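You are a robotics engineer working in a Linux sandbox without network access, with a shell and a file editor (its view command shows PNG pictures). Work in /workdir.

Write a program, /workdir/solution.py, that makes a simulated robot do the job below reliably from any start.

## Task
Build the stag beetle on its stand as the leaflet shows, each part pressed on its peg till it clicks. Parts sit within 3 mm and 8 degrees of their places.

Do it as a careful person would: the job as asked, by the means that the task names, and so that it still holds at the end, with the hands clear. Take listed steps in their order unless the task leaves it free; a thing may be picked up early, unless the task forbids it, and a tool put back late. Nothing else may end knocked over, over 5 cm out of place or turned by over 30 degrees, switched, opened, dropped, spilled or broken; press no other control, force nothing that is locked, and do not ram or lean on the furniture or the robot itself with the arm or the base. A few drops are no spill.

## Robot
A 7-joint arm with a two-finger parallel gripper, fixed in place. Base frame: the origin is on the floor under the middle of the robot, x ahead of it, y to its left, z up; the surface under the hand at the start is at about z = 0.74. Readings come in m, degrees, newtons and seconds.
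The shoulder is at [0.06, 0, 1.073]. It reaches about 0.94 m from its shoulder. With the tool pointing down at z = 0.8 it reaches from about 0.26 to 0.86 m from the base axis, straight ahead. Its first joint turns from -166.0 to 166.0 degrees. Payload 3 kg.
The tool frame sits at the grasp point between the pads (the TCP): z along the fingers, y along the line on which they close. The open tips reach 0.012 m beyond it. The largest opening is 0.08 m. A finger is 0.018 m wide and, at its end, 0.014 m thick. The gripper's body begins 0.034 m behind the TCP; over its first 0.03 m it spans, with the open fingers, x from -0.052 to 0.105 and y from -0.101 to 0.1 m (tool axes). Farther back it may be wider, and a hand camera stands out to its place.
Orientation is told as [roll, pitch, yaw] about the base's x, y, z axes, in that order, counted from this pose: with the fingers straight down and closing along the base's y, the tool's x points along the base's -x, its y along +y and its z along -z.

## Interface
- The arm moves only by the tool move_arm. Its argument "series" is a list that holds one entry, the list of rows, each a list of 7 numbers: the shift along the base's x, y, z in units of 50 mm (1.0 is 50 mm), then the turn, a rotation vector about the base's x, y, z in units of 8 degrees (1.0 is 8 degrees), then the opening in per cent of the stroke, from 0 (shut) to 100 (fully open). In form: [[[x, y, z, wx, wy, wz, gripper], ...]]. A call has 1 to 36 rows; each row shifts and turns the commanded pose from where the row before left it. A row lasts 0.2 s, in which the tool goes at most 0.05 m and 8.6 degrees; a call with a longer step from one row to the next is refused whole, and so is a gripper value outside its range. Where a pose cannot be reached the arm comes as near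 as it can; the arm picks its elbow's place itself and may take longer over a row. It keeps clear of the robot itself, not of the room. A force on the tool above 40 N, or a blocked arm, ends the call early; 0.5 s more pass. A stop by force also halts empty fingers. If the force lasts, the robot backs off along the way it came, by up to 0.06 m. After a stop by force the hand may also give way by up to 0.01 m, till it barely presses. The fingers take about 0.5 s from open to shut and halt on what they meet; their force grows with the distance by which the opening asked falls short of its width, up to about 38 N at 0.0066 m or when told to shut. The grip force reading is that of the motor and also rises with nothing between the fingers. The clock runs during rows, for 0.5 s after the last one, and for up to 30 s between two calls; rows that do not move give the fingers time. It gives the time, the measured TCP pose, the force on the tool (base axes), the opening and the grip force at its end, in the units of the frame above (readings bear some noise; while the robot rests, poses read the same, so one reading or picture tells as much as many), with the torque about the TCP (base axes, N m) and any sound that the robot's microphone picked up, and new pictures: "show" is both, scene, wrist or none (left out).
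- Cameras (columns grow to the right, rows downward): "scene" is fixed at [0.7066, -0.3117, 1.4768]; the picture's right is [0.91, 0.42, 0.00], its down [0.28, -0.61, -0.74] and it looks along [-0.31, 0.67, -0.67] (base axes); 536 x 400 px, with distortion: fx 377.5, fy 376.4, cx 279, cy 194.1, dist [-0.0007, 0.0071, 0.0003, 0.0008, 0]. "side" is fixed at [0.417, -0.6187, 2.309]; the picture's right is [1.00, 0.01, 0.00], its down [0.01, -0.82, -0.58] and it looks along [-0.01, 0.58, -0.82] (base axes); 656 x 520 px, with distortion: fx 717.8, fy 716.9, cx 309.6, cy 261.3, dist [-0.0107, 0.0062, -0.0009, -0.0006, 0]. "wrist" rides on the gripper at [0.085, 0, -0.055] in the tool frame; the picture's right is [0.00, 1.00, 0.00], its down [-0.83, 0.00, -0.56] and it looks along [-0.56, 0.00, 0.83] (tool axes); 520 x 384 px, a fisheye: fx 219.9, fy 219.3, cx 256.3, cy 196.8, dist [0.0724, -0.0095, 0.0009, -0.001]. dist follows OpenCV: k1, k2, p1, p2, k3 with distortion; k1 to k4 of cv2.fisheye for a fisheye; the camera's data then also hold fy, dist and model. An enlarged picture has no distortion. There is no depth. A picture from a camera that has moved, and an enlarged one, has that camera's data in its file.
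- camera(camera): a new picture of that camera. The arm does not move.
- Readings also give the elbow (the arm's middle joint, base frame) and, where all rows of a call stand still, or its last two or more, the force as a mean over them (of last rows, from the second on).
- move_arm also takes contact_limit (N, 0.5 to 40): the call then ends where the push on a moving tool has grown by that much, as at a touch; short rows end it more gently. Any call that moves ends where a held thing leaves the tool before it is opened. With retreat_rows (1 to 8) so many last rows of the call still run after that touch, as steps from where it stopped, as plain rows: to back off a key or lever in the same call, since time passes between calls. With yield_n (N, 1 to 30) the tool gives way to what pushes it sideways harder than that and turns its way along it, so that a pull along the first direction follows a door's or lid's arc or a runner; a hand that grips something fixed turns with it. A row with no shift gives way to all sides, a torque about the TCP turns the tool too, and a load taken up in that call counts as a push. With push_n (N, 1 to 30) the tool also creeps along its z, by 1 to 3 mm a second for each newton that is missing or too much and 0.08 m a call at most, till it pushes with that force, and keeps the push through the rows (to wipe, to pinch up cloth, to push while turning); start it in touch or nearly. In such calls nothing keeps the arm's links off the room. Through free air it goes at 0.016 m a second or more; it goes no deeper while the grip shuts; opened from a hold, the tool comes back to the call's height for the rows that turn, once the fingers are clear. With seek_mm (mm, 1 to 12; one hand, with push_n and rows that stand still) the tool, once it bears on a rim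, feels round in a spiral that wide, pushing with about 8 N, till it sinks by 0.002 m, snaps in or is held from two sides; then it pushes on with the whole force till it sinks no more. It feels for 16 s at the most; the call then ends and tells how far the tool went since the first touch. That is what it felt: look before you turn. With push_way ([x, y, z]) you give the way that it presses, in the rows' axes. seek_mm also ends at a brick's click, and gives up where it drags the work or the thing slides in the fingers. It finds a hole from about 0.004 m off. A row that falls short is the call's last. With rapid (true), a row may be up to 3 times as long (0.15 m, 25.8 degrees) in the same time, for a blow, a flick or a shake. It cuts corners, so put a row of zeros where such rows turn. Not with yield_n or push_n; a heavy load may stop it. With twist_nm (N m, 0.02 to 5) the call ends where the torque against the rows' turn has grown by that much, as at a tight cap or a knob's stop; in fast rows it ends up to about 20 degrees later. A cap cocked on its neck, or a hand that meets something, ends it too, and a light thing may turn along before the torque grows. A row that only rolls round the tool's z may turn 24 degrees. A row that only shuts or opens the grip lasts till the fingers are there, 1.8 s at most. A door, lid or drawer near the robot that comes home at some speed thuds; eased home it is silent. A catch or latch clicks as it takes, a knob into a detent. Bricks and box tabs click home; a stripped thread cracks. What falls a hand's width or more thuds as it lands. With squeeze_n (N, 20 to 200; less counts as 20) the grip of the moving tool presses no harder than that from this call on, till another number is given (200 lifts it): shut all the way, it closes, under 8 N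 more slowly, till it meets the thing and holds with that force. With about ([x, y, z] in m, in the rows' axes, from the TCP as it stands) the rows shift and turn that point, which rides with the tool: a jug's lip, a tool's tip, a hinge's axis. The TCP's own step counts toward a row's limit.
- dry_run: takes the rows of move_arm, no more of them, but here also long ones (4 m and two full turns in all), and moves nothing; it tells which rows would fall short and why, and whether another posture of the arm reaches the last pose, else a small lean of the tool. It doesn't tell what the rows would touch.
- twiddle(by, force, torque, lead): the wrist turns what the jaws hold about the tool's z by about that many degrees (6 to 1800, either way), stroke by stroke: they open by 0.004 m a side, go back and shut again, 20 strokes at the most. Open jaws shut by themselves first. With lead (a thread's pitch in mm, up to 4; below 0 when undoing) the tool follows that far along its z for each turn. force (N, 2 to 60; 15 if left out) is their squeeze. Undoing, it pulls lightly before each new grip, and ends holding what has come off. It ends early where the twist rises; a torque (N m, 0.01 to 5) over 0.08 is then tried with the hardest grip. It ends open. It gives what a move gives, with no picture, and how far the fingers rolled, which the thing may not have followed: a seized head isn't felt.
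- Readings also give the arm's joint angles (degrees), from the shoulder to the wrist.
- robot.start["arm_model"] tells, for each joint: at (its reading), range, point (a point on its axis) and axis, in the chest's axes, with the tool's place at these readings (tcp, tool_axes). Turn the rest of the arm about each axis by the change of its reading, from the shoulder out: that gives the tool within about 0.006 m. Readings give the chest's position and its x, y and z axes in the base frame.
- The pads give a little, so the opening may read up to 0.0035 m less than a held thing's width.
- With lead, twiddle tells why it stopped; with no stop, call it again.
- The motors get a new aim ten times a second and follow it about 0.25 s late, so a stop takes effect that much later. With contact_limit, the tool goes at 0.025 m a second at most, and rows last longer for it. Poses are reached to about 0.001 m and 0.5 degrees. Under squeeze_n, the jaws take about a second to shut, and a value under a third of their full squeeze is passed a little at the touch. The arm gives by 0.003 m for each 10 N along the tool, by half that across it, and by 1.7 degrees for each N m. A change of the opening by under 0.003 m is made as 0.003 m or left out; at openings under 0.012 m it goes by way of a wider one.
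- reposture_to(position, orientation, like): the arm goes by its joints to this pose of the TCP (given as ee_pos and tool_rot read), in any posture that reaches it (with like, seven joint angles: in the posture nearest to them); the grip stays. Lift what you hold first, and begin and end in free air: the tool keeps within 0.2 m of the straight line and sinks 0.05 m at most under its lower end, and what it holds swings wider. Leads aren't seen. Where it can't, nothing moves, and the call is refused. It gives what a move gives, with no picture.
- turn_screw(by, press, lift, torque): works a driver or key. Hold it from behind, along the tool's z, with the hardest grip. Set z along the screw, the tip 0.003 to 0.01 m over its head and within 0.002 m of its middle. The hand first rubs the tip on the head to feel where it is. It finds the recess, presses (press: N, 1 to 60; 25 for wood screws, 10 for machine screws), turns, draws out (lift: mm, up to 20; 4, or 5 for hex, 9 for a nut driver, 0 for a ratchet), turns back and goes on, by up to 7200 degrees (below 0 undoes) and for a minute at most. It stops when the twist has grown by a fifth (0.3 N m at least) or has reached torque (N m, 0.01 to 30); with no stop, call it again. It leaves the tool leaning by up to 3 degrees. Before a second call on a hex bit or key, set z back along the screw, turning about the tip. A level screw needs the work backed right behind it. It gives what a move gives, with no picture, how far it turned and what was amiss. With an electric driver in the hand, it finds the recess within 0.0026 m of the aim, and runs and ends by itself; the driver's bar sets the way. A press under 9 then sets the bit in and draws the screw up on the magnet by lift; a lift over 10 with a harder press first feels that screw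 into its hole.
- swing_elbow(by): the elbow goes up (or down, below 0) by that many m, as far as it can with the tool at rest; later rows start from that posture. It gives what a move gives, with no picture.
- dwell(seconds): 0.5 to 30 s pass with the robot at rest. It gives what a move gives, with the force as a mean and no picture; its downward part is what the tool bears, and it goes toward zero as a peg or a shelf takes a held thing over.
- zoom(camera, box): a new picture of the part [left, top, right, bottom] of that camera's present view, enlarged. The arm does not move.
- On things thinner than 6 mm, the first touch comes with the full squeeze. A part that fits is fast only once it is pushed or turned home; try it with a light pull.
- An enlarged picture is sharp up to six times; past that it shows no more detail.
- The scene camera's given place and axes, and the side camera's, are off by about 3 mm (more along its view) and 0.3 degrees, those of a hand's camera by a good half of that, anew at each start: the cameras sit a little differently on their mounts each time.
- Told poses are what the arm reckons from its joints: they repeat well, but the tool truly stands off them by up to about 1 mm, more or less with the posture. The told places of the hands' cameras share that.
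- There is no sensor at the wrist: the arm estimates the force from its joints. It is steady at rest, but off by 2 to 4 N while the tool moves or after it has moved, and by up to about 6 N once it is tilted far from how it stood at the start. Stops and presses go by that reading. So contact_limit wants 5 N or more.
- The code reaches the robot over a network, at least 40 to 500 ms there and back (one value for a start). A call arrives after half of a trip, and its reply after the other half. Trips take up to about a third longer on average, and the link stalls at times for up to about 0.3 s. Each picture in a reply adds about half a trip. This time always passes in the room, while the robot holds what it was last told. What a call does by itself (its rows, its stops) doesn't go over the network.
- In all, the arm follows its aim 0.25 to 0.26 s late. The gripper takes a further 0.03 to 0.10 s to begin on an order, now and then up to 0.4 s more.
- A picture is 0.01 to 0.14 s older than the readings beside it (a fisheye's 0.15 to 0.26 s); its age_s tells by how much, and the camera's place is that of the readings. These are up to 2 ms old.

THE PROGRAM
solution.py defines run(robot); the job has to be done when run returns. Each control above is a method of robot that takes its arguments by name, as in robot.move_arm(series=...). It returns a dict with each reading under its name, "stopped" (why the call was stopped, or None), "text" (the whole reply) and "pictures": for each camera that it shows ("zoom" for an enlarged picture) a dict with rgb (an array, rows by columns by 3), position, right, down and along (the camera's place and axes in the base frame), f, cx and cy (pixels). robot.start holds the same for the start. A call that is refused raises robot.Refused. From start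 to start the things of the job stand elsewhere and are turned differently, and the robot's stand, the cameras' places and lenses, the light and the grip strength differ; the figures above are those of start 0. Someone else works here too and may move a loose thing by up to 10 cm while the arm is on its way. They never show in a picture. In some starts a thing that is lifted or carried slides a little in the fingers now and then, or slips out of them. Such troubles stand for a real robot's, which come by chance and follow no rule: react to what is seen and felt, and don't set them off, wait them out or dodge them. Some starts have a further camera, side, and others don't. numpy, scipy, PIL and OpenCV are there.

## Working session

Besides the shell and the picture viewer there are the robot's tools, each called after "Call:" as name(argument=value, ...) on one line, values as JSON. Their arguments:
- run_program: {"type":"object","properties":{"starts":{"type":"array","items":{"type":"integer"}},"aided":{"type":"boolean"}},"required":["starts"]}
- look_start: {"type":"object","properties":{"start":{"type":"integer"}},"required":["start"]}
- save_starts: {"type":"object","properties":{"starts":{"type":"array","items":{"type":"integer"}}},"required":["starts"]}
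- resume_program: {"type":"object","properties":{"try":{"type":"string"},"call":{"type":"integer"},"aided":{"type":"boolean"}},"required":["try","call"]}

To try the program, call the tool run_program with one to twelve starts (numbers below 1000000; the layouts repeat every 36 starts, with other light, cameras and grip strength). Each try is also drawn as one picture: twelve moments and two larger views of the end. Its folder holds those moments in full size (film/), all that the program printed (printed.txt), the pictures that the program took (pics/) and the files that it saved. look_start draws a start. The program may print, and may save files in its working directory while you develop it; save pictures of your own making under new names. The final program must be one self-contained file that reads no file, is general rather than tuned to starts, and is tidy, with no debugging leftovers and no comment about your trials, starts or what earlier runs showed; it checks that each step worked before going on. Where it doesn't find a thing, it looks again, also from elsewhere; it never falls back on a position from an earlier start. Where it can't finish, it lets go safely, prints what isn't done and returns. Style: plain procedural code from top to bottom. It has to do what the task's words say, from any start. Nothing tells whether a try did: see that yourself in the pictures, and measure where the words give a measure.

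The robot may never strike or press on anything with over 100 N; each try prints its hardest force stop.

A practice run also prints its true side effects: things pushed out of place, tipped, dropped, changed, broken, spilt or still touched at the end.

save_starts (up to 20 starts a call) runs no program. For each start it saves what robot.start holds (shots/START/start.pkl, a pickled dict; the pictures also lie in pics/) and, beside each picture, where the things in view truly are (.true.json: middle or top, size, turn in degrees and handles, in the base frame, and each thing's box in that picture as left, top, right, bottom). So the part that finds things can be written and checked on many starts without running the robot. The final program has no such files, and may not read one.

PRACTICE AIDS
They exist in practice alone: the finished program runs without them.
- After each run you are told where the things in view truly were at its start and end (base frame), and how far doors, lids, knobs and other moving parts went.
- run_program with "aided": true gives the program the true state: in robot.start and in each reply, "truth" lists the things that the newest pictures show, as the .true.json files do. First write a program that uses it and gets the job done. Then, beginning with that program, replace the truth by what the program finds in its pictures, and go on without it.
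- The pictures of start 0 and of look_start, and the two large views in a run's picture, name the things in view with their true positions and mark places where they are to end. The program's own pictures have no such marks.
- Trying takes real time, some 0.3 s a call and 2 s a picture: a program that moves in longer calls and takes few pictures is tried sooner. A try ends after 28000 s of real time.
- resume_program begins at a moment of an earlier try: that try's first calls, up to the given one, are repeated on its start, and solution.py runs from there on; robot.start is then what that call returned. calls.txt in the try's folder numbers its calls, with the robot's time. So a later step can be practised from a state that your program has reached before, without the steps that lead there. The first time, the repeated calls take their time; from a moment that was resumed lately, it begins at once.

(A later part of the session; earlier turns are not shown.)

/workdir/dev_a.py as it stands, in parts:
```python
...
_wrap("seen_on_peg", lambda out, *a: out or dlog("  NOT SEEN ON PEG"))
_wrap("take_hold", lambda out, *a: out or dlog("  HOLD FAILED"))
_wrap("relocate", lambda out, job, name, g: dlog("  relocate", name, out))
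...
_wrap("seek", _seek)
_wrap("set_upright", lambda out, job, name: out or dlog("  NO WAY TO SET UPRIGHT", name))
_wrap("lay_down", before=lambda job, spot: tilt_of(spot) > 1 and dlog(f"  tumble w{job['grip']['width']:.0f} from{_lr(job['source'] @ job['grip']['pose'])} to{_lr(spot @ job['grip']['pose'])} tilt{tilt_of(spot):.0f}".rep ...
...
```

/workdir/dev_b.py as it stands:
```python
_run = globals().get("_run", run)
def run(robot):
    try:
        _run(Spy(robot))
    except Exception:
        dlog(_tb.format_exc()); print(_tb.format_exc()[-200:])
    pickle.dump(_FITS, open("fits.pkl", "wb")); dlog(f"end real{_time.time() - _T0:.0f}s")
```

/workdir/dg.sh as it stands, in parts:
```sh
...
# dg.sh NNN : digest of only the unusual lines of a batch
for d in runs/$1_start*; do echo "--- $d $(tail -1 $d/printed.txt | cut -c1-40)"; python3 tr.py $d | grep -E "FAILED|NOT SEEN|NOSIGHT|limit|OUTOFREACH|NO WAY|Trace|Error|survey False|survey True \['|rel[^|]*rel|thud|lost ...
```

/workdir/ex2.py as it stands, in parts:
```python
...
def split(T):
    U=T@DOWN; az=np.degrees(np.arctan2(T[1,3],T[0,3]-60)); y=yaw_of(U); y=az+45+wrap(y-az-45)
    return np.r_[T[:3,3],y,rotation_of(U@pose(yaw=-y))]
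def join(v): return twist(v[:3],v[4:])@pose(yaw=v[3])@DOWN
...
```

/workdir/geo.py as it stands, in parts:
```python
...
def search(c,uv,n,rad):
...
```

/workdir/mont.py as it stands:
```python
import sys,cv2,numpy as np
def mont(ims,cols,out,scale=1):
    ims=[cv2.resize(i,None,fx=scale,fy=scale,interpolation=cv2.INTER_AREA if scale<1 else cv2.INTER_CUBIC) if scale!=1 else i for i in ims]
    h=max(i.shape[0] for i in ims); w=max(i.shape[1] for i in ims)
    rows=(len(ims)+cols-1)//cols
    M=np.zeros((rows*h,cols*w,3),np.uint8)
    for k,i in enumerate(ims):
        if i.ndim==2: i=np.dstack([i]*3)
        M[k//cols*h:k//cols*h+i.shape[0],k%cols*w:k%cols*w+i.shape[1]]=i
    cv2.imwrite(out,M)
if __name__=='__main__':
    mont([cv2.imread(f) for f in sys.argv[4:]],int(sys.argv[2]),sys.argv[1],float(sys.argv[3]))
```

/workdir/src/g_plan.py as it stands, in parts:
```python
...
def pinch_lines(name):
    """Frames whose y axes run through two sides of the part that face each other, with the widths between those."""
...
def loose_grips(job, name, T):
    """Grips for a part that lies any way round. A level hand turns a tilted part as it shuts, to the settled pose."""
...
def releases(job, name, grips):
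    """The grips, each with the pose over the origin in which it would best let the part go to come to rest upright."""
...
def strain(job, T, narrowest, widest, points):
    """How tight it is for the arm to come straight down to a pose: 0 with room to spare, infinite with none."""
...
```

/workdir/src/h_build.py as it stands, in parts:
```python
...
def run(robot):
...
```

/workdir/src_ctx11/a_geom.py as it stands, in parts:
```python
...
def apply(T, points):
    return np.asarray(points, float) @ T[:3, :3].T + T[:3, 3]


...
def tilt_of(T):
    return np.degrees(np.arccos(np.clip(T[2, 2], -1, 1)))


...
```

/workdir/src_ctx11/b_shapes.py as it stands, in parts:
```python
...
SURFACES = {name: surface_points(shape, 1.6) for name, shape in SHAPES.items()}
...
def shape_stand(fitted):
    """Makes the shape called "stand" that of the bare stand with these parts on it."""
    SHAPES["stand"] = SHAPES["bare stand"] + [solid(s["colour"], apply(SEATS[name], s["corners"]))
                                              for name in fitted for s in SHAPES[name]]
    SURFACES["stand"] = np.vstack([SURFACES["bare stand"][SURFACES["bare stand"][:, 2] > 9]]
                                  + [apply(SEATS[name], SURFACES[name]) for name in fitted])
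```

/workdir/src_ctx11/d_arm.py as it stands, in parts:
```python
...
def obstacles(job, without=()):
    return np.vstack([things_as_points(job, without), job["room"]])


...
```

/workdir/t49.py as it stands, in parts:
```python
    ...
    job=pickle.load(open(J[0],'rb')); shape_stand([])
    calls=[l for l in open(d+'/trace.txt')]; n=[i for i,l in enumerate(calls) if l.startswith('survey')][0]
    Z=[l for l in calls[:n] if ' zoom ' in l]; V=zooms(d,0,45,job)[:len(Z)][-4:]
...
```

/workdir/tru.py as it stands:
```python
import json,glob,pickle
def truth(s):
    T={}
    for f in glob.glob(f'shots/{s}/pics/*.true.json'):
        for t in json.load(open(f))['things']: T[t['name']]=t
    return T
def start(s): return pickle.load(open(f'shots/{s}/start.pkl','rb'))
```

```bash
cd /workdir; cat > dg2.sh <<'E'
#!/bin/bash
# dg2.sh rundir [width]: short digest for stress runs
python3 - "$@" <<'P'
import subprocess,sys,re
o=subprocess.run(['python3','-c',open('tr.py').read().replace('l[:900]','l'),sys.argv[1]],capture_output=True,text=True).stdout
for l in o.split('\n'):
    n=l.split(' #')[0]
    l=re.sub(r" TRAVEL FAILED| LOWER FAILED| look| truth(None|\([^)]*\))| lost\[[^]]*\]| relocate [a-z ]+ (True|False)| rel\[[^]]*\]",'',l).replace('NO WAY TO SET UPRIGHT','NOWAY').replace('.0]',']').replace('.0,',',').replace(', ',',').replace('HOLD FAILED','HF').replace('the held thing left the tool; th','SLIP')
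    l=re.sub(r'tumble w(\d+) from\S+ to\S+ tilt(\d+)',r'tumble\1/\2',l); l=re.sub(r'at\[\S+,\S+,(\d+)\] tilt',lambda m:f'z{int(m[1])-740} t',l)
    l=n+l[len(n):].replace(' '+n,'')
    print(l[:int(sys.argv[2]) if len(sys.argv)>2 else 700])
P
E
chmod +x dg2.sh; for s in 109 110 114 111; do echo "--- $s"; ./dg2.sh runs/048_start$s 650; done
```

```text
--- 109
survey True [] table 739.89 corr [0.1, -1.2, 0.4] [-0.28, -0.02, -0.11]
left hind leg #30: take(stand h90 l0) take(h180 l0) | snap22
right middle leg #118: take(right front leg h16 l0) |130 take(h0 l0) SPOIL [110,-26,87] |141 seek 0.70 z24 t90 drag(h-1 l4) #156: the force on the tool passed its@drag seek 0.74 z4 t175 |165 drag(h-1 l169) #172:: the force on the tool passed it@drag seek 0.76 z3 t175 |181 take(h0 l154) tumble6/66 seek 0.97 z6 t0 |203 take(h0 l0) | snap18
left front leg #229: drag(left wing h-1 l0) |237 take(h180 l40) SPOIL [-122,53,87] |248 seek 1.00 z6 t0 take(h115 l16) |268 take(h180 l8) | snap22
right front leg #294: take(h0 l0) SPOIL [85,36,87] |305 seek 0.78 z28 t90 take(h0 l0) tumble11/50 seek 0.75 z3 t176 |335 take(h0 l154) tumble14/70 seek 0.77 z4 t176 |357 take(h0 l153) tumble14/70 seek 0.63 z3 t173 |379 take(h0 l150) tumble14/60 seek 1.01 z6 t0 |401 drag(right wing h-1 l0) |409 take(h0 l0) | snap21
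left jaw #435: take(h90 l0) SPOIL [-45,135,87] |446 seek 0.56 z8 t166 drag(h-1 l152) seek 0.65 z3 t169 |470 drag(h-1 l86) #477:: the force on the tool passed it@drag seek 0.68 z4 t168 |486 take(h0 l159) tumble11/69 seek 0.82 z6 t0 |508 take(h270 l8) NOSIGHT |523 take(h270 l0) | snap18
right jaw #551: take(h90 l0) SPOIL [67,85,88] |562 seek 0.60 z4 t170 drag(h-1 l54) seek 0.51 z9 t164 |586 drag(h-1 l166) seek 0.58 z4 t170 |598 drag(h-1 l160) #605: the force on the tool passed its@drag seek 0.52 z8 t143 |614 drag(h-1 l-131) seek 0.65 z4 t165 |630 drag(h-1 l165) seek 0.41 z48 t118 seek 0.00 z126 t31 seek 0.35 z15 t71 |661 take(h0 l0) seek 0.00 z54 t75 HF seek 0.07 z6 t0 seek 0.00 z32 t56 seek 0.00 z6 t0 seek 0.14 z35 t90 seek 0.36 z6 t166 |711 drag(h-1 l-125) seek 0.44 z11 t146 |721 drag(h-1 l110) seek 0.41 z7 t158 seek 0.41 z7 t160 seek 0.33 z8 t164 seek 0.43 z31 t60 |757 take(h1 l67) seek 0.39 z5 t179 HF seek 0.37 z9 t160 s
end real6097s

--- 110
survey True [] table 740.55 corr [0.3, -0.4, 3.4] [-0.28, -0.14, 0.25]
right middle leg #109: take(h180 l0) SPOIL [114,-7,87] |120 seek 0.92 z6 t0 take(h0 l8) | snap21
left front leg #156: drag(left wing h-1 l0) |164 drag(right wing h-1 l0) |172 take(h180 l8) SPOIL [-81,65,87] |183 seek 0.82 z4 t175 drag(h-1 l175) #198:contact@drag seek 0.85 z3 t174 |205 drag(h-1 l151) seek 0.89 z2 t175 |219 drag(h-1 l172) seek 0.90 z4 t175 |233 take(h0 l176) tumble14/78 seek 0.83 z4 t175 |254 take(h0 l152) tumble6/83 #263:contact@lay_down thud1 seek 0.64 z4 t175 |273 drag(h-1 l128) seek 0.76 z4 t175 |289 take(h0 l152) tumble14/62 #299: SLIP@lay_down seek 0.99 z7 t0 |307 take(h180 l0) | snap24
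right front leg #333: take(right wing h0 l0) |345 take(h0 l0) #353:: the held thing left the tool; t@travel |353 seek 0.85 z3 t176 seek neck shield 0.83 z14 t0 take(h0 l153) tumble6/64 seek 0.73 z26 t91 |384 take(h0 l0) tumble11/60 seek 1.01 z7 t0 |403 drag(h-1 l0) |411 take(h0 l8) | snap25
left jaw #439: take(h90 l0) SPOIL [-51,121,87] |450 seek 0.83 z14 t92 take(h0 l62) tumble14/22 seek 0.83 z6 t0 |476 take(h90 l8) | snap20
right jaw #504: take(h90 l0) SPOIL [64,114,88] |515 seek 0.77 z5 t170 drag(h-1 l-178) seek 0.64 z4 t171 |539 drag(h-1 l95) seek 0.51 z8 t169 |555 drag(h-1 l148) seek 0.56 z7 t163 |571 drag(h-1 l44) seek 0.53 z9 t151 seek neck shield 0.87 z14 t0 |587 drag(h-1 l-128) seek 0.62 z5 t166 |599 drag(h-1 l157) seek 0.67 z4 t173 |615 drag(h-1 l163) seek 0.63 z4 t169 |631 drag(h-1 l-58) seek 0.61 z4 t172 |648 drag(h-1 l125) seek 0.70 z4 t174 |664 take(h0 l161) tumble14/72 #675:contact@lay_down seek 0.56 z5 t175 |686 take(h0 l156) tumble14/66 seek 0.63 z4 t175 |707 take(h0 l154) tumble14/65 #717:contact@lay_down seek 0.61 z4 t177 |728 take(h0 l151) HF |
end real3864s

--- 114
survey True [] table 740.1 corr [-2.0, 1.7, 2.9] [-0.03, 0.09, -0.04]
right middle leg #112: take(h0 l0) SPOIL [74,3,87] |123 seek 0.89 z9 t14 take(h180 l0) |143 take(h0 l32) | snap26
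left front leg #171: drag(left wing h-1 l0) |180 drag(left wing h-1 l-0) |188 drag(right wing h-1 l0) |196 take(h115 l0) |208 take(h180 l0) SPOIL [-124,77,88] |219 seek 0.99 z6 t0 take(h180 l8) | snap24
right front leg #253: take(h0 l8) SPOIL [101,88,87] |264 seek 0.97 z6 t0 take(h65 l0) |284 take(h0 l8) | snap27
left jaw #312: take(h90 l-8) SPOIL [-63,144,87] |324 seek 0.75 z6 t0 seek left wing 0.61 z5 t0 take(h124 l16) |344 take(h90 l0) | snap22
right jaw #372: drag(right wing h-1 l0) |380 take(h90 l0) SPOIL [54,142,87] |391 seek 0.80 z14 t24 drag(h-1 l-15) seek 0.73 z13 t29 |415 drag(h-1 l-34) seek 0.79 z13 t27 |429 drag(h-1 l-13) seek 0.75 z6 t0 |445 drag(h-1 l0) |454 take(h90 l8) seek 0.78 z6 t0 HF |466 FORCED [9,-16,0] drag(h-1 l0) |475 seek 0.74 z6 t0 drag(h-1 l0) |491 take(h90 l0) NOSIGHT |506 take(h90 l-8) | snap27
left feeler #535: take(h180 l-16) SPOIL [-78,106,87] |546 seek 0.83 z4 t172 drag(h-1 l141) seek 0.27 z15 t113 seek 0.20 z18 t97 seek 0.10 z16 t17 seek 0.22 z20 t94 seek left wing 0.56 z5 t0 seek 0.00 z46 t106 seek 0.15 z26 t76 seek 0.39 z14 t85 |620 NOWAY FORCED [35,-20,0] drag(h-1 l-78) |628 seek 0.24 z27 t74 seek 0.24 z16 t61 seek 0.45 z14 t108 take(h0 l96) seek 0.40 z27 t72 HF seek 0.41 z29 t59 seek 0.27 z17 t113 seek 0.36 z15 t99 |684 take(h1 l-14) seek 0.00 z120 t119 HF seek 0.00 z110 t67 seek 0.00 z113 t57 seek 0.20 z13 t19 seek head 0.75 z11 t0 seek 0.00 z132 t39 seek 0.00 z143 t97 seek 0.26 z23 t74 seek 0.16 z28 t97 seek 0.14 z18 t92 
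right feeler #966: take(h0 l-16) SPOIL [76,60,86] |977 seek 0.56 z18 t88 seek right wing 0.91 z5 t0 NOWAY FORCED None |983 seek 0.75 z18 t82 NOWAY FORCED None |989 seek 0.73 z18 t79 NOWAY FORCED None |995 seek 0.73 z17 t83 NOWAY FORCED None |1001 seek 0.68 z18 t86 NOWAY FORCED None |1007 seek 0.74 z16 t85 NOWAY FORCED None |1013 seek 0.76 z17 t82 NOWAY FORCED None |1019 seek 0.78 z17 t85 NOWAY FORCED None |1025 seek 0.74 z17 t81 NOWAY FORCED None |1031 seek 0.69 z15 t89 drag(h-1 l66) seek 0.85 z5 t0 |1053 drag(h-1 l26) |1061 take(h0 l24) | snap24
thorax #1087: take(h90 l0) SPOIL [-22,25,101] |1098 seek 0.77 z65 t27 take(h90 l0) |1118 take(h90 l0) snap21 |
abdomen #1142: take(h90 l0) SPOIL [35,-35,92] thud1 |1153 seek 0.02 z74 t41 seek 0.00 z19 t169 seek 0.00 z46 t115 seek 0.27 z23 t30 seek 0.32 z27 t88 seek 0.10 z35 t151 seek 0.24 z32 t106 seek 0.15 z36 t101 seek 0.36 z25 t98 take(h0 l-0) seek 0.30 z10 t0 HF seek 0.30 z26 t47 seek 0.30 z18 t144 seek 0.28 z26 t64 seek 0.00 z54 t166 seek 0.08 z30 t65 seek 0.34 z21 t47 seek 0.00 z63 t86 seek 0.00 z57 t111 seek 0.00 z66 t47 seek 0.00 z101 t114 seek 0.08 z39 t126 seek 0.27 z32 t81 seek 0.30 z31 t84 seek 0.26 z31 t98 seek 0.03 z10 t0 seek 0.03 z37 t94 seek 0.00 z74 t149 |1367 take(h0 l32) seek 0.30 z24 t141 HF seek 0.28 z20 t52 seek 0.32 z29 t84 see
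end real13073s

--- 111
survey True [] table 739.99 corr [-1.4, 0.8, 1.4] [-0.09, 0.11, -0.3]
right middle leg #110: take(h0 l0) SPOIL [82,0,87] |121 seek 0.70 z3 t173 drag(h-1 l172) seek 0.53 z31 t114 |146 take(h0 l117) seek 0.70 z4 t174 HF |158 drag(h-1 l142) seek 0.34 z60 t69 seek 0.14 z68 t52 seek 0.51 z23 t98 |191 take(h0 l0) seek 0.70 z3 t174 seek right front leg 0.72 z24 t92 HF |203 take(h0 l174) tumble14/75 seek 0.78 z11 t166 seek right front leg 0.83 z26 t92 |226 take(h0 l166) tumble6/77 seek 0.93 z6 t0 |247 drag(right front leg h-1 l6) #254:contact@drag seek right front leg 0.78 z26 t92 |263 take(right front leg h0 l0) tumble11/60 seek right front leg 0.76 z3 t176 |284 take(right front leg h0 l160) tumble6/72 #292:OUTOFREACH
left front leg #374: take(h115 l16) |386 take(h180 l8) SPOIL [-62,71,87] |397 seek 0.81 z4 t177 drag(h-1 l167) seek 0.77 z4 t173 |421 take(h0 l158) tumble14/68 seek 0.72 z26 t90 |443 take(h0 l0) tumble11/60 seek 0.98 z6 t0 |463 take(h180 l0) seek 0.98 z6 t0 HF |477 drag(h-1 l0) |485 take(h180 l-8) | snap25
right front leg #513: drag(right wing h-1 l0) |521 take(h0 l0) SPOIL [-2,91,87] |533 seek 0.79 z54 t16 take(h0 l0) |553 take(h180 l0) | snap28
left jaw #581: take(h90 l0) SPOIL [-68,130,87] |592 seek 0.60 z4 t170 drag(h-1 l-98) seek 0.50 z5 t180 |612 drag(h-1 l171) seek 0.58 z4 t174 |628 drag(h-1 l-81) seek 0.68 z4 t173 |644 take(h0 l162) tumble14/72 #653: the arm was blocked; the command@lay_down seek 0.60 z6 t170 |664 take(h0 l167) tumble14/77 #675:contact@lay_down seek 0.66 z4 t170 |686 take(h0 l160) tumble14/70 seek 0.58 z4 t172 |708 take(h0 l151) tumble14/61 #719:contact@lay_down seek 0.37 z6 t156 seek 0.40 z9 t157 seek 0.57 z7 t164 |746 drag(h-1 l54) seek 0.33 z11 t172 seek 0.20 z32 t68 seek 0.58 z5 t170 |776 drag(h-1 l39) seek 0.38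 z5 t178 seek 0.63 z4 t173 |801 take(h0 l161)
right jaw #1037: take(h90 l0) SPOIL [41,120,88] |1048 seek 0.75 z21 t77 drag(h-1 l-52) seek 0.63 z5 t175 |1072 drag(h-1 l156) seek 0.55 z6 t168 |1086 NOWAY FORCED [9,16,0] drag(h-1 l149) seek 0.52 z6 t172 |1098 seek 0.53 z9 t151 NOWAY FORCED [20,35,0] drag(h-1 l78) seek 0.45 z6 t167 |1118 seek 0.48 z8 t153 drag(h-1 l30) seek 0.47 z5 t177 |1142 NOWAY FORCED [0,40,0] drag(h-1 l-28) |1150 seek 0.59 z7 t161 take(h0 l-174) tumble11/126 seek 0.55 z6 t172 |1180 take(h0 l158) tumble14/68 seek 0.85 z6 t0 |1202 take(h90 l0) | snap18
left feeler #1229: take(h180 l-16) SPOIL [-80,65,87] |1240 seek 0.90 z5 t0 drag(h-1 l38) |1256 take(h180 l8) seek 0.90 z5 t0 HF |1268 drag(h-1 l0) |1276 take(h180 l16) | snap20
right feeler #1302: take(h0 l-8) SPOIL [119,82,86] |1313 seek 0.71 z11 t15 drag(h-1 l1) seek 0.90 z5 t0 |1337 take(h0 l16) | snap5
thorax #1361: take(h90 l-16) SPOIL [-47,25,100] |1372 seek 0.73 z21 t5 seek left wing 0.66 z5 t0 take(h90 l0) |1392 take(h270 l0) snap20 |
abdomen #1416: take(h270 l0) SPOIL [49,-42,93] |1427 #1432:OUTOFREACH seek 0.35 z37 t128 #1441:OUTOFREACH seek 0.32 z40 t57 seek 0.00 z19 t14 take(h0 l-113) seek 0.43 z38 t51 HF |1467 NOWAY FORCED [35,-20,0] drag(h-1 l63) seek 0.68 z36 t140 |1479 seek 0.46 z40 t129 take(h0 l-90) seek 0.68 z36 t139 HF |1499 NOWAY FORCED [-20,-35,0] drag(h-1 l136) |1507 #1514:OUTOFREACH seek 0.52 z36 t42 NOWAY FORCED [-0,-40,0] drag(h-1 l-39) #1523:contact@drag |1524 seek 0.38 z34 t43 seek 0.28 z44 t59 seek 0.62 z36 t142 take(h0 l-112) tumble36/82 seek 0.57 z25 t94 |1568 take(h0 l-50) seek 0.66 z22 t90 HF |1580 take(h0 l-46) tumble60/16 seek 0.84 z11 t0 |1600 t
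head #1622: take(h0 l0) SPOIL [-45,64,94] |1633 seek 0.71 z54 t30 take(h270 l24) tumble77/4 seek 0.96 z12 t0 |1662 take(h180 l0) #1678:contact@wiggle_down snap12 |
neck shield #1685: take(h90 l0) SPOIL [18,56,95] |1696 seek 0.76 z68 t52 take(h0 l-44) tumble60/14 seek 0.87 z13 t0 |1724 take(h90 l0) snap20 |
name plate #1747: take(h270 l8) SPOIL [49,-96,71] |1758 #1761:OUTOFREACH seek 0.91 z7 t0 drag(h-1 l0) |1775 take(h90 l0) snap14 |
left wing #1796: take(h175 l8) SPOIL [-102,24,105] |1807 seek 0.72 z17 t10 take(h184 l0) |1827 take(h175 l8) | snap22
right wing #1854: take(h5 l8) SPOIL [89,2,104] |1865 seek 0.79 z16 t9 take(h-4 l0) #1882: SLIP@lay_down seek 0.93 z5 t0 |1890 take(h5 l40) #1907:contact@set_in_place |1909 #1911:OUTOFREACH |1911 snap18
left wing case #1920: take(h180 l0) SPOIL [-101,57,118] |1933 seek 0.56 z11 t175 drag(h-1 l141) seek 0.72 z9 t178 |1957 drag(h-1 l-178) seek 0.61 z10 t155 |1973 take(h1 l104) seek 0.48 z12 t164 HF |1985 take(h1 l128) seek 0.42 z18 t13 HF |2002 take(h192 l0) seek 0.49 z18 t26 HF |2016 take(h1 l21) tumble38/12 seek 0.83 z9 t177 |2034 take(h0 l156) tumble39/66 seek 0.99 z8 t0 |2054 drag(h-1 l0) |2062 take(h180 l0) snap20 |
right wing case #2086: drag(h-1 l0) |2094 take(h180 l0) SPOIL [67,40,119] |2106 seek 0.29 z33 t27 seek 0.29 z28 t125 seek 0.39 z27 t151 drag(h-1 l141) seek 0.31 z26 t40 seek 0.33 z24 t36 seek 0.38 z28 t28 seek 0.27 z27 t34 |2166 take(h6 l-8) tumble36/8 #2176:contact@lay_down seek 0.82 z9 t177 |2186 take(h0 l155) tumble39/65 seek 0.95 z8 t0 |2207 take(h0 l8) snap24 |
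end real7628s
```

```bash
cd /workdir && grep -n -B5 -A1 "force on the tool passed" runs/048_start109/trace.txt runs/048_start110/trace.txt | grep -v -E "fit[0-9]|zoom" | sed -E 's/^runs.048_start//; s/\/trace.txt//; s/\.0([],])/\1/g; s/STOP.*passed/STOP/' | cut -c1-170
```

```text
109-244-#152  close_in<drag r4 c8 t346 p[529.7,-15.9,779.3] F[2,-2,1] w0.0
109-247-#154  drag<set_upright r4 c8 t348 p[530,-15.4,765] F[3,-1,0] w0.0
109-248-#155  drag<set_upright r5 t350 p[530,-15.4,765] F[-0,-0,11] w0.0
109:249:#156  drag<set_upright r22 c18 t351 p[550.5,-16.5,764.7] F[2,-1,2] w0.0 STOP its limit at 40 N (the  [right middle leg (557,-42,744,-109,176)]
109-250-#157  rise<drag r5 t353 p[550.5,-16.4,814.7] F[1,-0,-2] w0.0
--
109-267-#168  close_in<drag r4 c8 t402 p[549.5,-8.3,779.6] F[2,-1,-0] w0.0
109-270-#170  drag<set_upright r4 c8 t404 p[549.8,-9.6,765.1] F[3,-1,1] w0.0
109-271-#171  drag<set_upright r5 t406 p[549.7,-9.1,763.5] F[-0,1,6] w0.0 [right middle leg (559,-44,746,-106,179)]
109:272:#172  drag<set_upright r26 c18 t408 p[593.7,-9.6,763.4] F[-1,-2,-1] w0.0 STOP its limit at 40 N (the [right middle leg (603,-46,746,-104,179)]
109-273-#173  rise<drag r5 t410 p[593.3,-9.3,813.4] F[1,-1,-1] w0.0 [right middle leg (603,-46,744,-103,175)]
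--
109-737-#473  close_in<drag r4 c8 t1273 p[683.3,171.2,780.7] F[-0,-1,-0] w0.0
109-740-#475  drag<set_upright r4 c8 t1275 p[683.5,170.5,764.8] F[1,-2,1] w0.0
109-741-#476  drag<set_upright r5 t1277 p[683.9,170.3,764] F[3,-1,3] w0.0 [left jaw (660,177,746,123,175)]
109:742:#477  drag<set_upright r19 c18 t1280 p[649.2,206.1,764.6] F[1,-0,-0] w0.0 STOP its limit at 40 N (the [beetle stand (536,77,762,-78,0)] [left front leg (604,146,7
109-743-#478  rise<drag r5 t1281 p[649.5,206.5,815] F[2,-1,-3] w0.0 [left jaw (635,220,745,113,171)]
--
109-935-#601  close_in<drag r4 c8 t1629 p[625.6,-53.4,775.9] F[2,-1,-2] w0.0
109-938-#603  drag<set_upright r4 c8 t1631 p[625.2,-52.6,761.1] F[1,0,1] w0.0
109-939-#604  drag<set_upright r5 t1633 p[625,-52.7,760.3] F[-1,-2,8] w0.0
109:940:#605  drag<set_upright r36 c18 t1634 p[629.7,-56.1,759.7] F[2,-0,-2] w0.0 STOP its limit at 59 N (the 
109-941-#606  rise<drag r5 t1636 p[629.9,-57.1,810.1] F[3,-1,-2] w0.0
--
110-1185-#772  close_in<drag r4 c8 t2252 p[220.2,501.9,779.8] F[1,-2,0] w0.0
110-1188-#774  drag<set_upright r4 c8 t2254 p[221,502,764.5] F[1,-1,1] w0.0
110-1189-#775  drag<set_upright r5 t2256 p[221.3,502.6,763] F[1,-1,4] w0.0
110:1190:#776  drag<set_upright r36 c18 t2257 p[231.4,513,763] F[0,-2,1] w0.0 STOP its limit at 40 N (the 
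110-1191-#777  rise<drag r5 t2259 p[231.6,513.2,813.2] F[1,-1,-0] w0.0
--
110-1207-#788  close_in<drag r4 c8 t2307 p[180.3,507.5,781.2] F[0,-1,0] w0.0
110-1210-#790  drag<set_upright r4 c8 t2309 p[180.3,508.2,766.5] F[-1,-2,-0] w0.0
110-1211-#791  drag<set_upright r5 t2310 p[180.3,508.7,764.1] F[-0,-1,3] w0.0
110:1212:#792  drag<set_upright r34 c18 t2311 p[183.1,511.1,764.2] F[-0,-1,0] w0.0 STOP its limit at 40 N (the 
110-1213-#793  rise<drag r5 t2313 p[183.2,510.7,814.8] F[0,-2,0] w0.0
--
110-1369-#902  close_in<drag r4 c8 t2671 p[207.7,523.4,779.5] F[0,-2,0] w0.0
110-1372-#904  drag<set_upright r4 c8 t2673 p[207.8,525,765.6] F[-1,-1,1] w0.0
110-1373-#905  drag<set_upright r5 t2675 p[207.6,525.1,763.9] F[-1,-2,6] w0.0
110:1374:#906  drag<set_upright r8 c18 t2677 p[193.2,539.3,764.1] F[1,-2,3] w0.1 STOP its limit at 51 N (the 
110-1375-#907  rise<drag r5 t2678 p[193.2,539,813.9] F[-0,-2,-0] w0.0
```

```bash
cd /workdir && python3 tr.py runs/048_start110 515 740 | grep -E "drag: |take_hold: |drag<|seek|tumble|lay_down|take_hold<pick_up r1" | cut -c1-130 | sed 's/ truthNone//; s/<set_upright//; s/ w0.0//; s/right jaw //' | head -90
```

```text
  seek 0.77 at[520,403,745] tilt170
  drag: (5, 3, -1.0) lean-178 cost25 at[115, 53, 4]
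#528  drag r4 c8 t1453 p[539.9,405.6,762.4] F[-2,-1,1]
#529  drag r5 t1455 p[539.9,405.8,761.1] F[-3,-2,7]
#530  drag r11 c18 t1458 p[539.9,363.7,758.5] F[-0,-1,-1]
  seek 0.64 at[519,390,744] tilt171
  drag: (6, 1, -1.0) lean95 cost22 at[124, 44, 4]
#544  drag r4 c8 t1511 p[480.1,375.4,766.8] F[0,-1,1]
#545  drag r5 t1513 p[480.2,375.7,764.9] F[0,-2,2]
#546  drag r19 c18 t1518 p[565.1,375.3,763.5] F[-0,-1,-1]
  seek 0.51 at[536,390,748] tilt169
  drag: (2, 1, -1.0) lean148 cost10 at[135, 55, 8]
#560  drag r4 c8 t1570 p[545.5,382.8,765.8] F[-0,-1,1]
#561  drag r5 t1572 p[545.6,382.7,762.8] F[-0,-1,2]
#562  drag r15 c18 t1576 p[594.8,403.7,762] F[0,-1,0]
  seek 0.56 at[552,391,747] tilt163
  drag: (3, 0, -1.0) lean44 cost8 at[146, 67, 7]
#576  drag r4 c8 t1629 p[560.3,403.5,769.3] F[-0,-0,1]
#577  drag r5 t1631 p[560.4,404.1,766.6] F[-0,-1,1]
#578  drag r6 c18 t1633 p[545.9,390.4,766.3] F[1,-1,-0]
  seek 0.53 at[554,391,749] tilt151
  seek neck shield 0.87 at[581,236,754] tilt0 truth(580,237,754,9,0)
  drag: (1, 1, -1.0) lean-128 cost16 at[148, 69, 9]
  seek 0.62 at[552,391,745] tilt166
  drag: (1, 0, -1.0) lean157 cost6 at[146, 68, 5]
#604  drag r4 c8 t1735 p[533.9,393.9,767.7] F[-0,-1,0]
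#605  drag r5 t1737 p[533.8,393.5,763.9] F[-0,-1,2]
#606  drag r9 c18 t1739 p[512.8,372.6,764.2] F[1,-1,1]
  seek 0.67 at[547,380,744] tilt173
  drag: (0, 3, -1.0) lean163 cost10 at[151, 57, 4]
#620  drag r4 c8 t1789 p[549,380,765.1] F[-1,-1,1]
#621  drag r5 t1791 p[549.1,380,764.8] F[-2,-2,8]
#622  drag r14 c18 t1794 p[591.2,351.5,761.3] F[0,-0,1]
  seek 0.63 at[555,375,744] tilt169
  drag: (1, 2, -1.0) lean-58 cost5 at[160, 58, 4]
#637  drag r4 c8 t1850 p[537.9,375.2,765.6] F[1,-1,0]
#638  drag r5 t1852 p[538.5,375.4,763.8] F[1,-1,5]
#639  drag r6 c18 t1854 p[525.1,361.8,763.8] F[2,1,5]
  seek 0.61 at[544,361,744] tilt172
  drag: (4, 0, -1.0) lean125 cost14 at[162, 40, 4]
#653  drag r4 c8 t1908 p[516,352.1,765.5] F[0,-1,1]
#654  drag r5 t1910 p[515.6,352.5,763.9] F[-0,-2,6]
#655  drag r14 c18 t1914 p[564.5,345.6,763.8] F[-2,-2,6]
  seek 0.70 at[593,352,744] tilt174
  take_hold: (0, -1, 0.0) lean161 cost68 at[203, 69, 4]
#670  take_hold<pick_up r1 t1958 p[560.7,336.5,758.1] F[1,-2,0] w13.4
  tumble w14 from(-15,6) to(90,20) tilt72
#672  travel<lay_down r36 t1969 p[258.6,558.2,812.5] F[1,-1,1] w13.3 q[102,33,-29,124,-15,17,-118]
#673  travel<lay_down r16 t1974 p[258.5,558.5,825.1] F[7,1,-1] w13.0 q[125,54,-38,115,-80,61,-39]
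#674  lay_down r1 c6 t1975 p[259,557.5,813.2] F[7,2,-0] w13.0
#675  lay_down r4 c6 t1976 p[258.6,558,811.1] F[6,2,-2] w13.0 CONTACT4
#676  rise<lay_down r1 t1977 p[258.6,558,811.2] F[6,2,-2] w34.0
#677  rise<lay_down r5 t1979 p[255.5,574.7,858.4] F[6,1,-2] w34.0
#678  travel<lay_down r18 t1984 p[255.3,574.9,858] F[1,-2,-0] w80.0 q[72,27,-1,114,0,38,-140]
  seek 0.56 at[252,537,745] tilt175
  take_hold: (0, -1, 0.0) lean156 cost67 at[-169, -42, 5]
#692  take_hold<pick_up r1 t2025 p[239.2,573.9,760.2] F[1,-1,3] w13.0
  tumble w14 from(-22,5) to(90,10) tilt66
#694  travel<lay_down r35 t2035 p[229.2,553.9,826.2] F[6,1,-1] w13.0 q[127,57,-36,107,-59,70,-41]
#695  lay_down r1 c6 t2036 p[228.1,554.1,813.7] F[7,1,-1] w13.0
#696  lay_down r4 c6 t2038 p[228.2,554.2,808.1] F[5,2,0] w13.0
#697  rise<lay_down r1 t2039 p[228.1,554.2,808.2] F[5,2,0] w34.0
#698  rise<lay_down r5 t2040 p[228.9,562.6,857.5] F[6,0,-1] w34.0
#699  travel<lay_down r17 t2044 p[228.4,562.8,857] F[0,-1,0] w80.0 q[79,24,-5,119,3,35,-114]
  seek 0.63 at[204,500,744] tilt175
  take_hold: (0, -1, 0.0) lean154 cost66 at[-177, -102, 3]
#713  take_hold<pick_up r1 t2087 p[189.4,535.2,760] F[1,-1,2] w13.0
  tumble w14 from(-22,5) to(90,10) tilt65
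#715  travel<lay_down r32 t2097 p[226.3,553.5,825.3] F[5,1,-0] w13.0 q[125,55,-33,108,-64,71,-39]
#716  lay_down r1 c6 t2098 p[226.4,553.7,812.6] F[6,0,-0] w13.0
#717  lay_down r4 c6 t2099 p[225.1,554.4,810.3] F[6,2,-1] w13.0 CONTACT4
#718  rise<lay_down r1 t2100 p[225.1,554.4,810.4] F[6,2,-1] w34.0
#719  rise<lay_down r5 t2102 p[225.7,563,859.7] F[6,0,-1] w34.0
#720  travel<lay_down r18 t2106 p[225.4,562.6,860] F[-0,-2,1] w80.0 q[77,24,-4,119,3,36,-117]
  seek 0.61 at[186,516,744] tilt177
  take_hold: (2, 1, 0.0) lean151 cost78 at[-201, -103, 3]
#734  take_hold<pick_up r1 t2149 p[189.2,524.1,758.1] F[0,-2,-0] w14.6
  take_hold: (2, 1, 0.0) lean152 cost79 at[-201, -102, 4]
```

```bash
cd /workdir && cat > t59.py <<'E'
import glob,re,collections
R=collections.defaultdict(list)
for d in sorted(glob.glob('runs/03[6-9]_start*')+glob.glob('runs/0[4-9]*_start*')):
    if int(d[5:8])<int(__import__('sys').argv[1]): continue
    try: L=open(d+'/trace.txt').read().split('\n')
    except: continue
    tilt={}; cur=None
    for i,l in enumerate(L):
        m=re.match(r'  seek (.*) (\d\.\d\d) at\[(.*),(.*),(.*)\] tilt(\d+)',l)
        if m and float(m[2])>0.42:
            if cur and cur[0]==m[1] and len(cur)>3:
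                R[re.sub('left |right ','',m[1])].append(f"{cur[2]}:{cur[1]}w{cur[3]}t{cur[4]}h{cur[5]}>{m[6]}"); cur=None
            tilt[m[1]]=int(m[6])
        m=re.match(r'  take_hold: (.*?) \((.*?)\)',l)
        if m: cur=[m[1],''.join(x.strip().replace('.0','') for x in m[2].split(',')[:2]),tilt.get(m[1],0)]
        m=re.match(r'  tumble w(\d+) from(\S+) to(\S+) tilt(\d+)',l)
        if m and cur:
            z=next((re.search(r'p\[.*?,.*?,(.*?)\]',x)[1] for x in L[i:i+12] if 'rise<lay_down' in x),'740')
            cur+=[m[1],m[4],round(float(z)-740)]
for k,v in R.items(): print(k,' '.join(x for x in v if int(x.split(':')[0])>100))
E
python3 t59.py 37; cat > t60.py <<'E'
exec(open('dv.py').read())
job=pickle.load(open(sys.argv[1],'rb')); shape_stand(job['fitted']); name=sys.argv[2]; job['lost'].discard(name)
T=job['poses'][name]; P=obstacles(job,[name]); print(round(tilt_of(T)))
for k,(F,w) in enumerate(pinch_lines(name)): print(k,F[:3,3].round(),F[:3,1].round(2),round(w,1))
G=releases(job,name,loose_grips(job,name,T)); best={}
for g in sorted(G,key=lambda g:g['cost']):
    if g['key'] not in best:
        best[g['key']]=1; Rl=g['release']; B=apply(Rl,SURFACES[name]); low=SURFACES[name][B[:,2].argmin()]
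        print(g['key'][1:],round(g['cost']),'tilt',round(tilt_of(Rl)),'drop',round(B[:,2].min()),'mid',round(B[:,2].mean()),'low',low.round(),'strain',strain(job,T@g['pose'],g['width'],g['opening'],P).round() if np.isfinite(strain(job,T@g['pose'],g['width'],g['opening'],P)) and strain(job,T@g['pose'],g['width'],g['opening'],P) else strain(job,T@g['pose'],g['width'],g['opening'],P))
E
python3 t60.py runs/048_start110/job707.pkl "right jaw"
```

```text
neck shield 108:51w61t168h20>173 176:01w24t69h52>83
feeler 171:01w14t72h17>173 173:3-1w5t71h18>173 173:01w14t74h18>173 173:3-1w5t71h17>173 173:01w14t74h17>172
middle leg 175:2-1w6t66h67>0 174:0-1w14t75h103>166 166:21w6t77h68>0
name plate 178:71w18t66h17>102 178:71w18t67h59>0
jaw 168:2-1w11t69h59>0 174:0-1w14t72h71>175 175:0-1w14t66h68>175 175:0-1w14t65h70>177 177:0-1w14t62h70>170 175:21w11t61h58>170 166:0-1w14t64h69>174 173:01w14t72h60>168 168:21w11t65h58>178 178:0-1w14t66h68>174 174:2-1w11t82h108>155 173:0-1w14t72h77>170 170:0-1w14t77h74>170 170:0-1w14t70h71>172 172:0-1w14t61h63>164 173:0-1w14t71h71>166 171:0-1w14t70h73>173 173:2-1w11t70h53>169 169:0-1w14t70h71>92 161:2-1w11t126h37>172 172:0-1w14t68h69>0
front leg 176:0-1w14t70h98>176 176:0-1w14t70h99>173 173:0-1w14t60h67>0 175:01w14t78h100>175 175:3-1w6t83h55>175 175:01w14t62h0>0 176:21w6t64h60>91 176:21w6t72h18>176 176:21w6t72h68>91 173:01w14t68h71>90
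abdomen 142:0-1w36t82h31>94
head 
wing case 177:3-1w39t66h62>0 177:31w39t65h61>0
175
0 [ 0. -0.  3.] [-1.  0.  0.] 14.0
1 [0. 0. 6.] [0. 0. 1.] 11.0
2 [12. 24.  3.] [-0.87  0.5   0.  ] 11.5
3 [17. 48.  3.] [-0.98 -0.17  0.  ] 8.8
4 [ 3. 64.  2.] [-0.34 -0.94  0.  ] 13.5
(0, -1, 0) 55 tilt 57 drop 0 mid 39 low [-1. 73.  0.] strain 19.0
(2, -1, 0) 88 tilt 60 drop 26 mid 61 low [-1. 73.  0.] strain inf
(2, 1, 0) 88 tilt 60 drop 29 mid 66 low [-6. -7.  0.] strain inf
(0, 1, 0) 104 tilt 63 drop 55 mid 89 low [-6. -7.  0.] strain inf
(4, 1, 0) 147 tilt 55 drop 84 mid 97 low [21. 29.  0.] strain 22.0
(4, -1, 0) 181 tilt 106 drop 1 mid 33 low [ 6. -7. 10.] strain 4.0
```

```bash
cd /workdir && ls && wc -l src/*_*.py && cat build.sh && awk 'length>120' src/*_*.py | head
```

```text
__pycache__
b_shapes.bak
base.py
build.sh
cal.py
cal16.pkl
cal7.pkl
cal7b.pkl
dev_a.py
dev_b.py
dg.sh
dg2.sh
dv.py
e1.py
e2.py
e3.py
e4.py
e5.py
e6.py
e7.py
e8.py
ed.py
ex1.py
ex2.py
ex3.py
ex4.py
ex5.py
ex6.py
ex7.py
ex8.py
ex9.py
f_legs.py
f_rest.py
f_stand.py
fail1.pkl
fail13.pkl
fail23.pkl
fail27.pkl
fail30.pkl
fail31.pkl
fail34.pkl
fallen77.pkl
fallen78.pkl
fallen_034_1.pkl
fallen_034_2.pkl
fallen_034_3.pkl
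fallen_034_4.pkl
fallen_034_5.pkl
fallen_035_6.pkl
fallen_035_7.pkl
fallen_035_8.pkl
fallen_035_9.pkl
geo.py
hand.txt
labels.pkl
loosen.pkl
mat0.py
mats.pkl
mont.py
o1.txt
o2.txt
pics
prim.py
refit.py
runs
sf.py
shots
solution.py
src
src_ctx10
src_ctx11
src_ctx5
src_ctx6
src_ctx7
src_ctx8
start0
sv.pkl
sv2.pkl
t1.py
t10.py
t11.py
t12.py
t13.py
t14.py
t15.py
t16.py
t17.py
t18.py
t19.py
t2.py
t20.py
t21.py
t22.py
t23.py
t24.py
t25.py
t26.py
t27.py
t28.py
t29.py
t3.py
t30.py
t31.py
t32.py
t33.py
t34.py
t35.py
t36.py
t37.py
t38.py
t39.py
t4.py
t40.py
t41.py
t42.py
t43.py
t44.py
t45.py
t46.py
t47.py
t48.py
t49.py
t5.py
t50.py
t51.py
t52.py
t53.py
t54.py
t55.py
t56.py
t57.py
t58.py
t59.py
t6.py
t60.py
t7.py
t8.py
t9.py
tfail.pkl
tr.py
tru.py
v
x_drop.py
x_flip.py
x_post.py
x_rel.py
x_spoil.py
    70 src/a_geom.py
   186 src/b_shapes.py
   227 src/c_see.py
   297 src/d_arm.py
   200 src/e_find.py
   182 src/f_survey.py
   157 src/f_x_fallen.py
   332 src/g_plan.py
   585 src/h_build.py
  2236 total
#!/bin/bash
# build.sh final | dev [resume.pkl [extra.py]]
cd /workdir
if [ "$1" = final ]; then cat src/[a-z]*_*.py > solution.py; else cat src/[a-z]*_*.py dev_a.py $3 dev_b.py > solution.py; fi
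if [ -n "$2" ]; then sed -i "s|^RESUME = None|RESUME = '/workdir/$2'|" solution.py; fi
python3 -m py_compile solution.py
if [ -n "$LIMIT" ]; then sed -i "s|^LIMIT = 99|LIMIT = $LIMIT|" solution.py; fi
```

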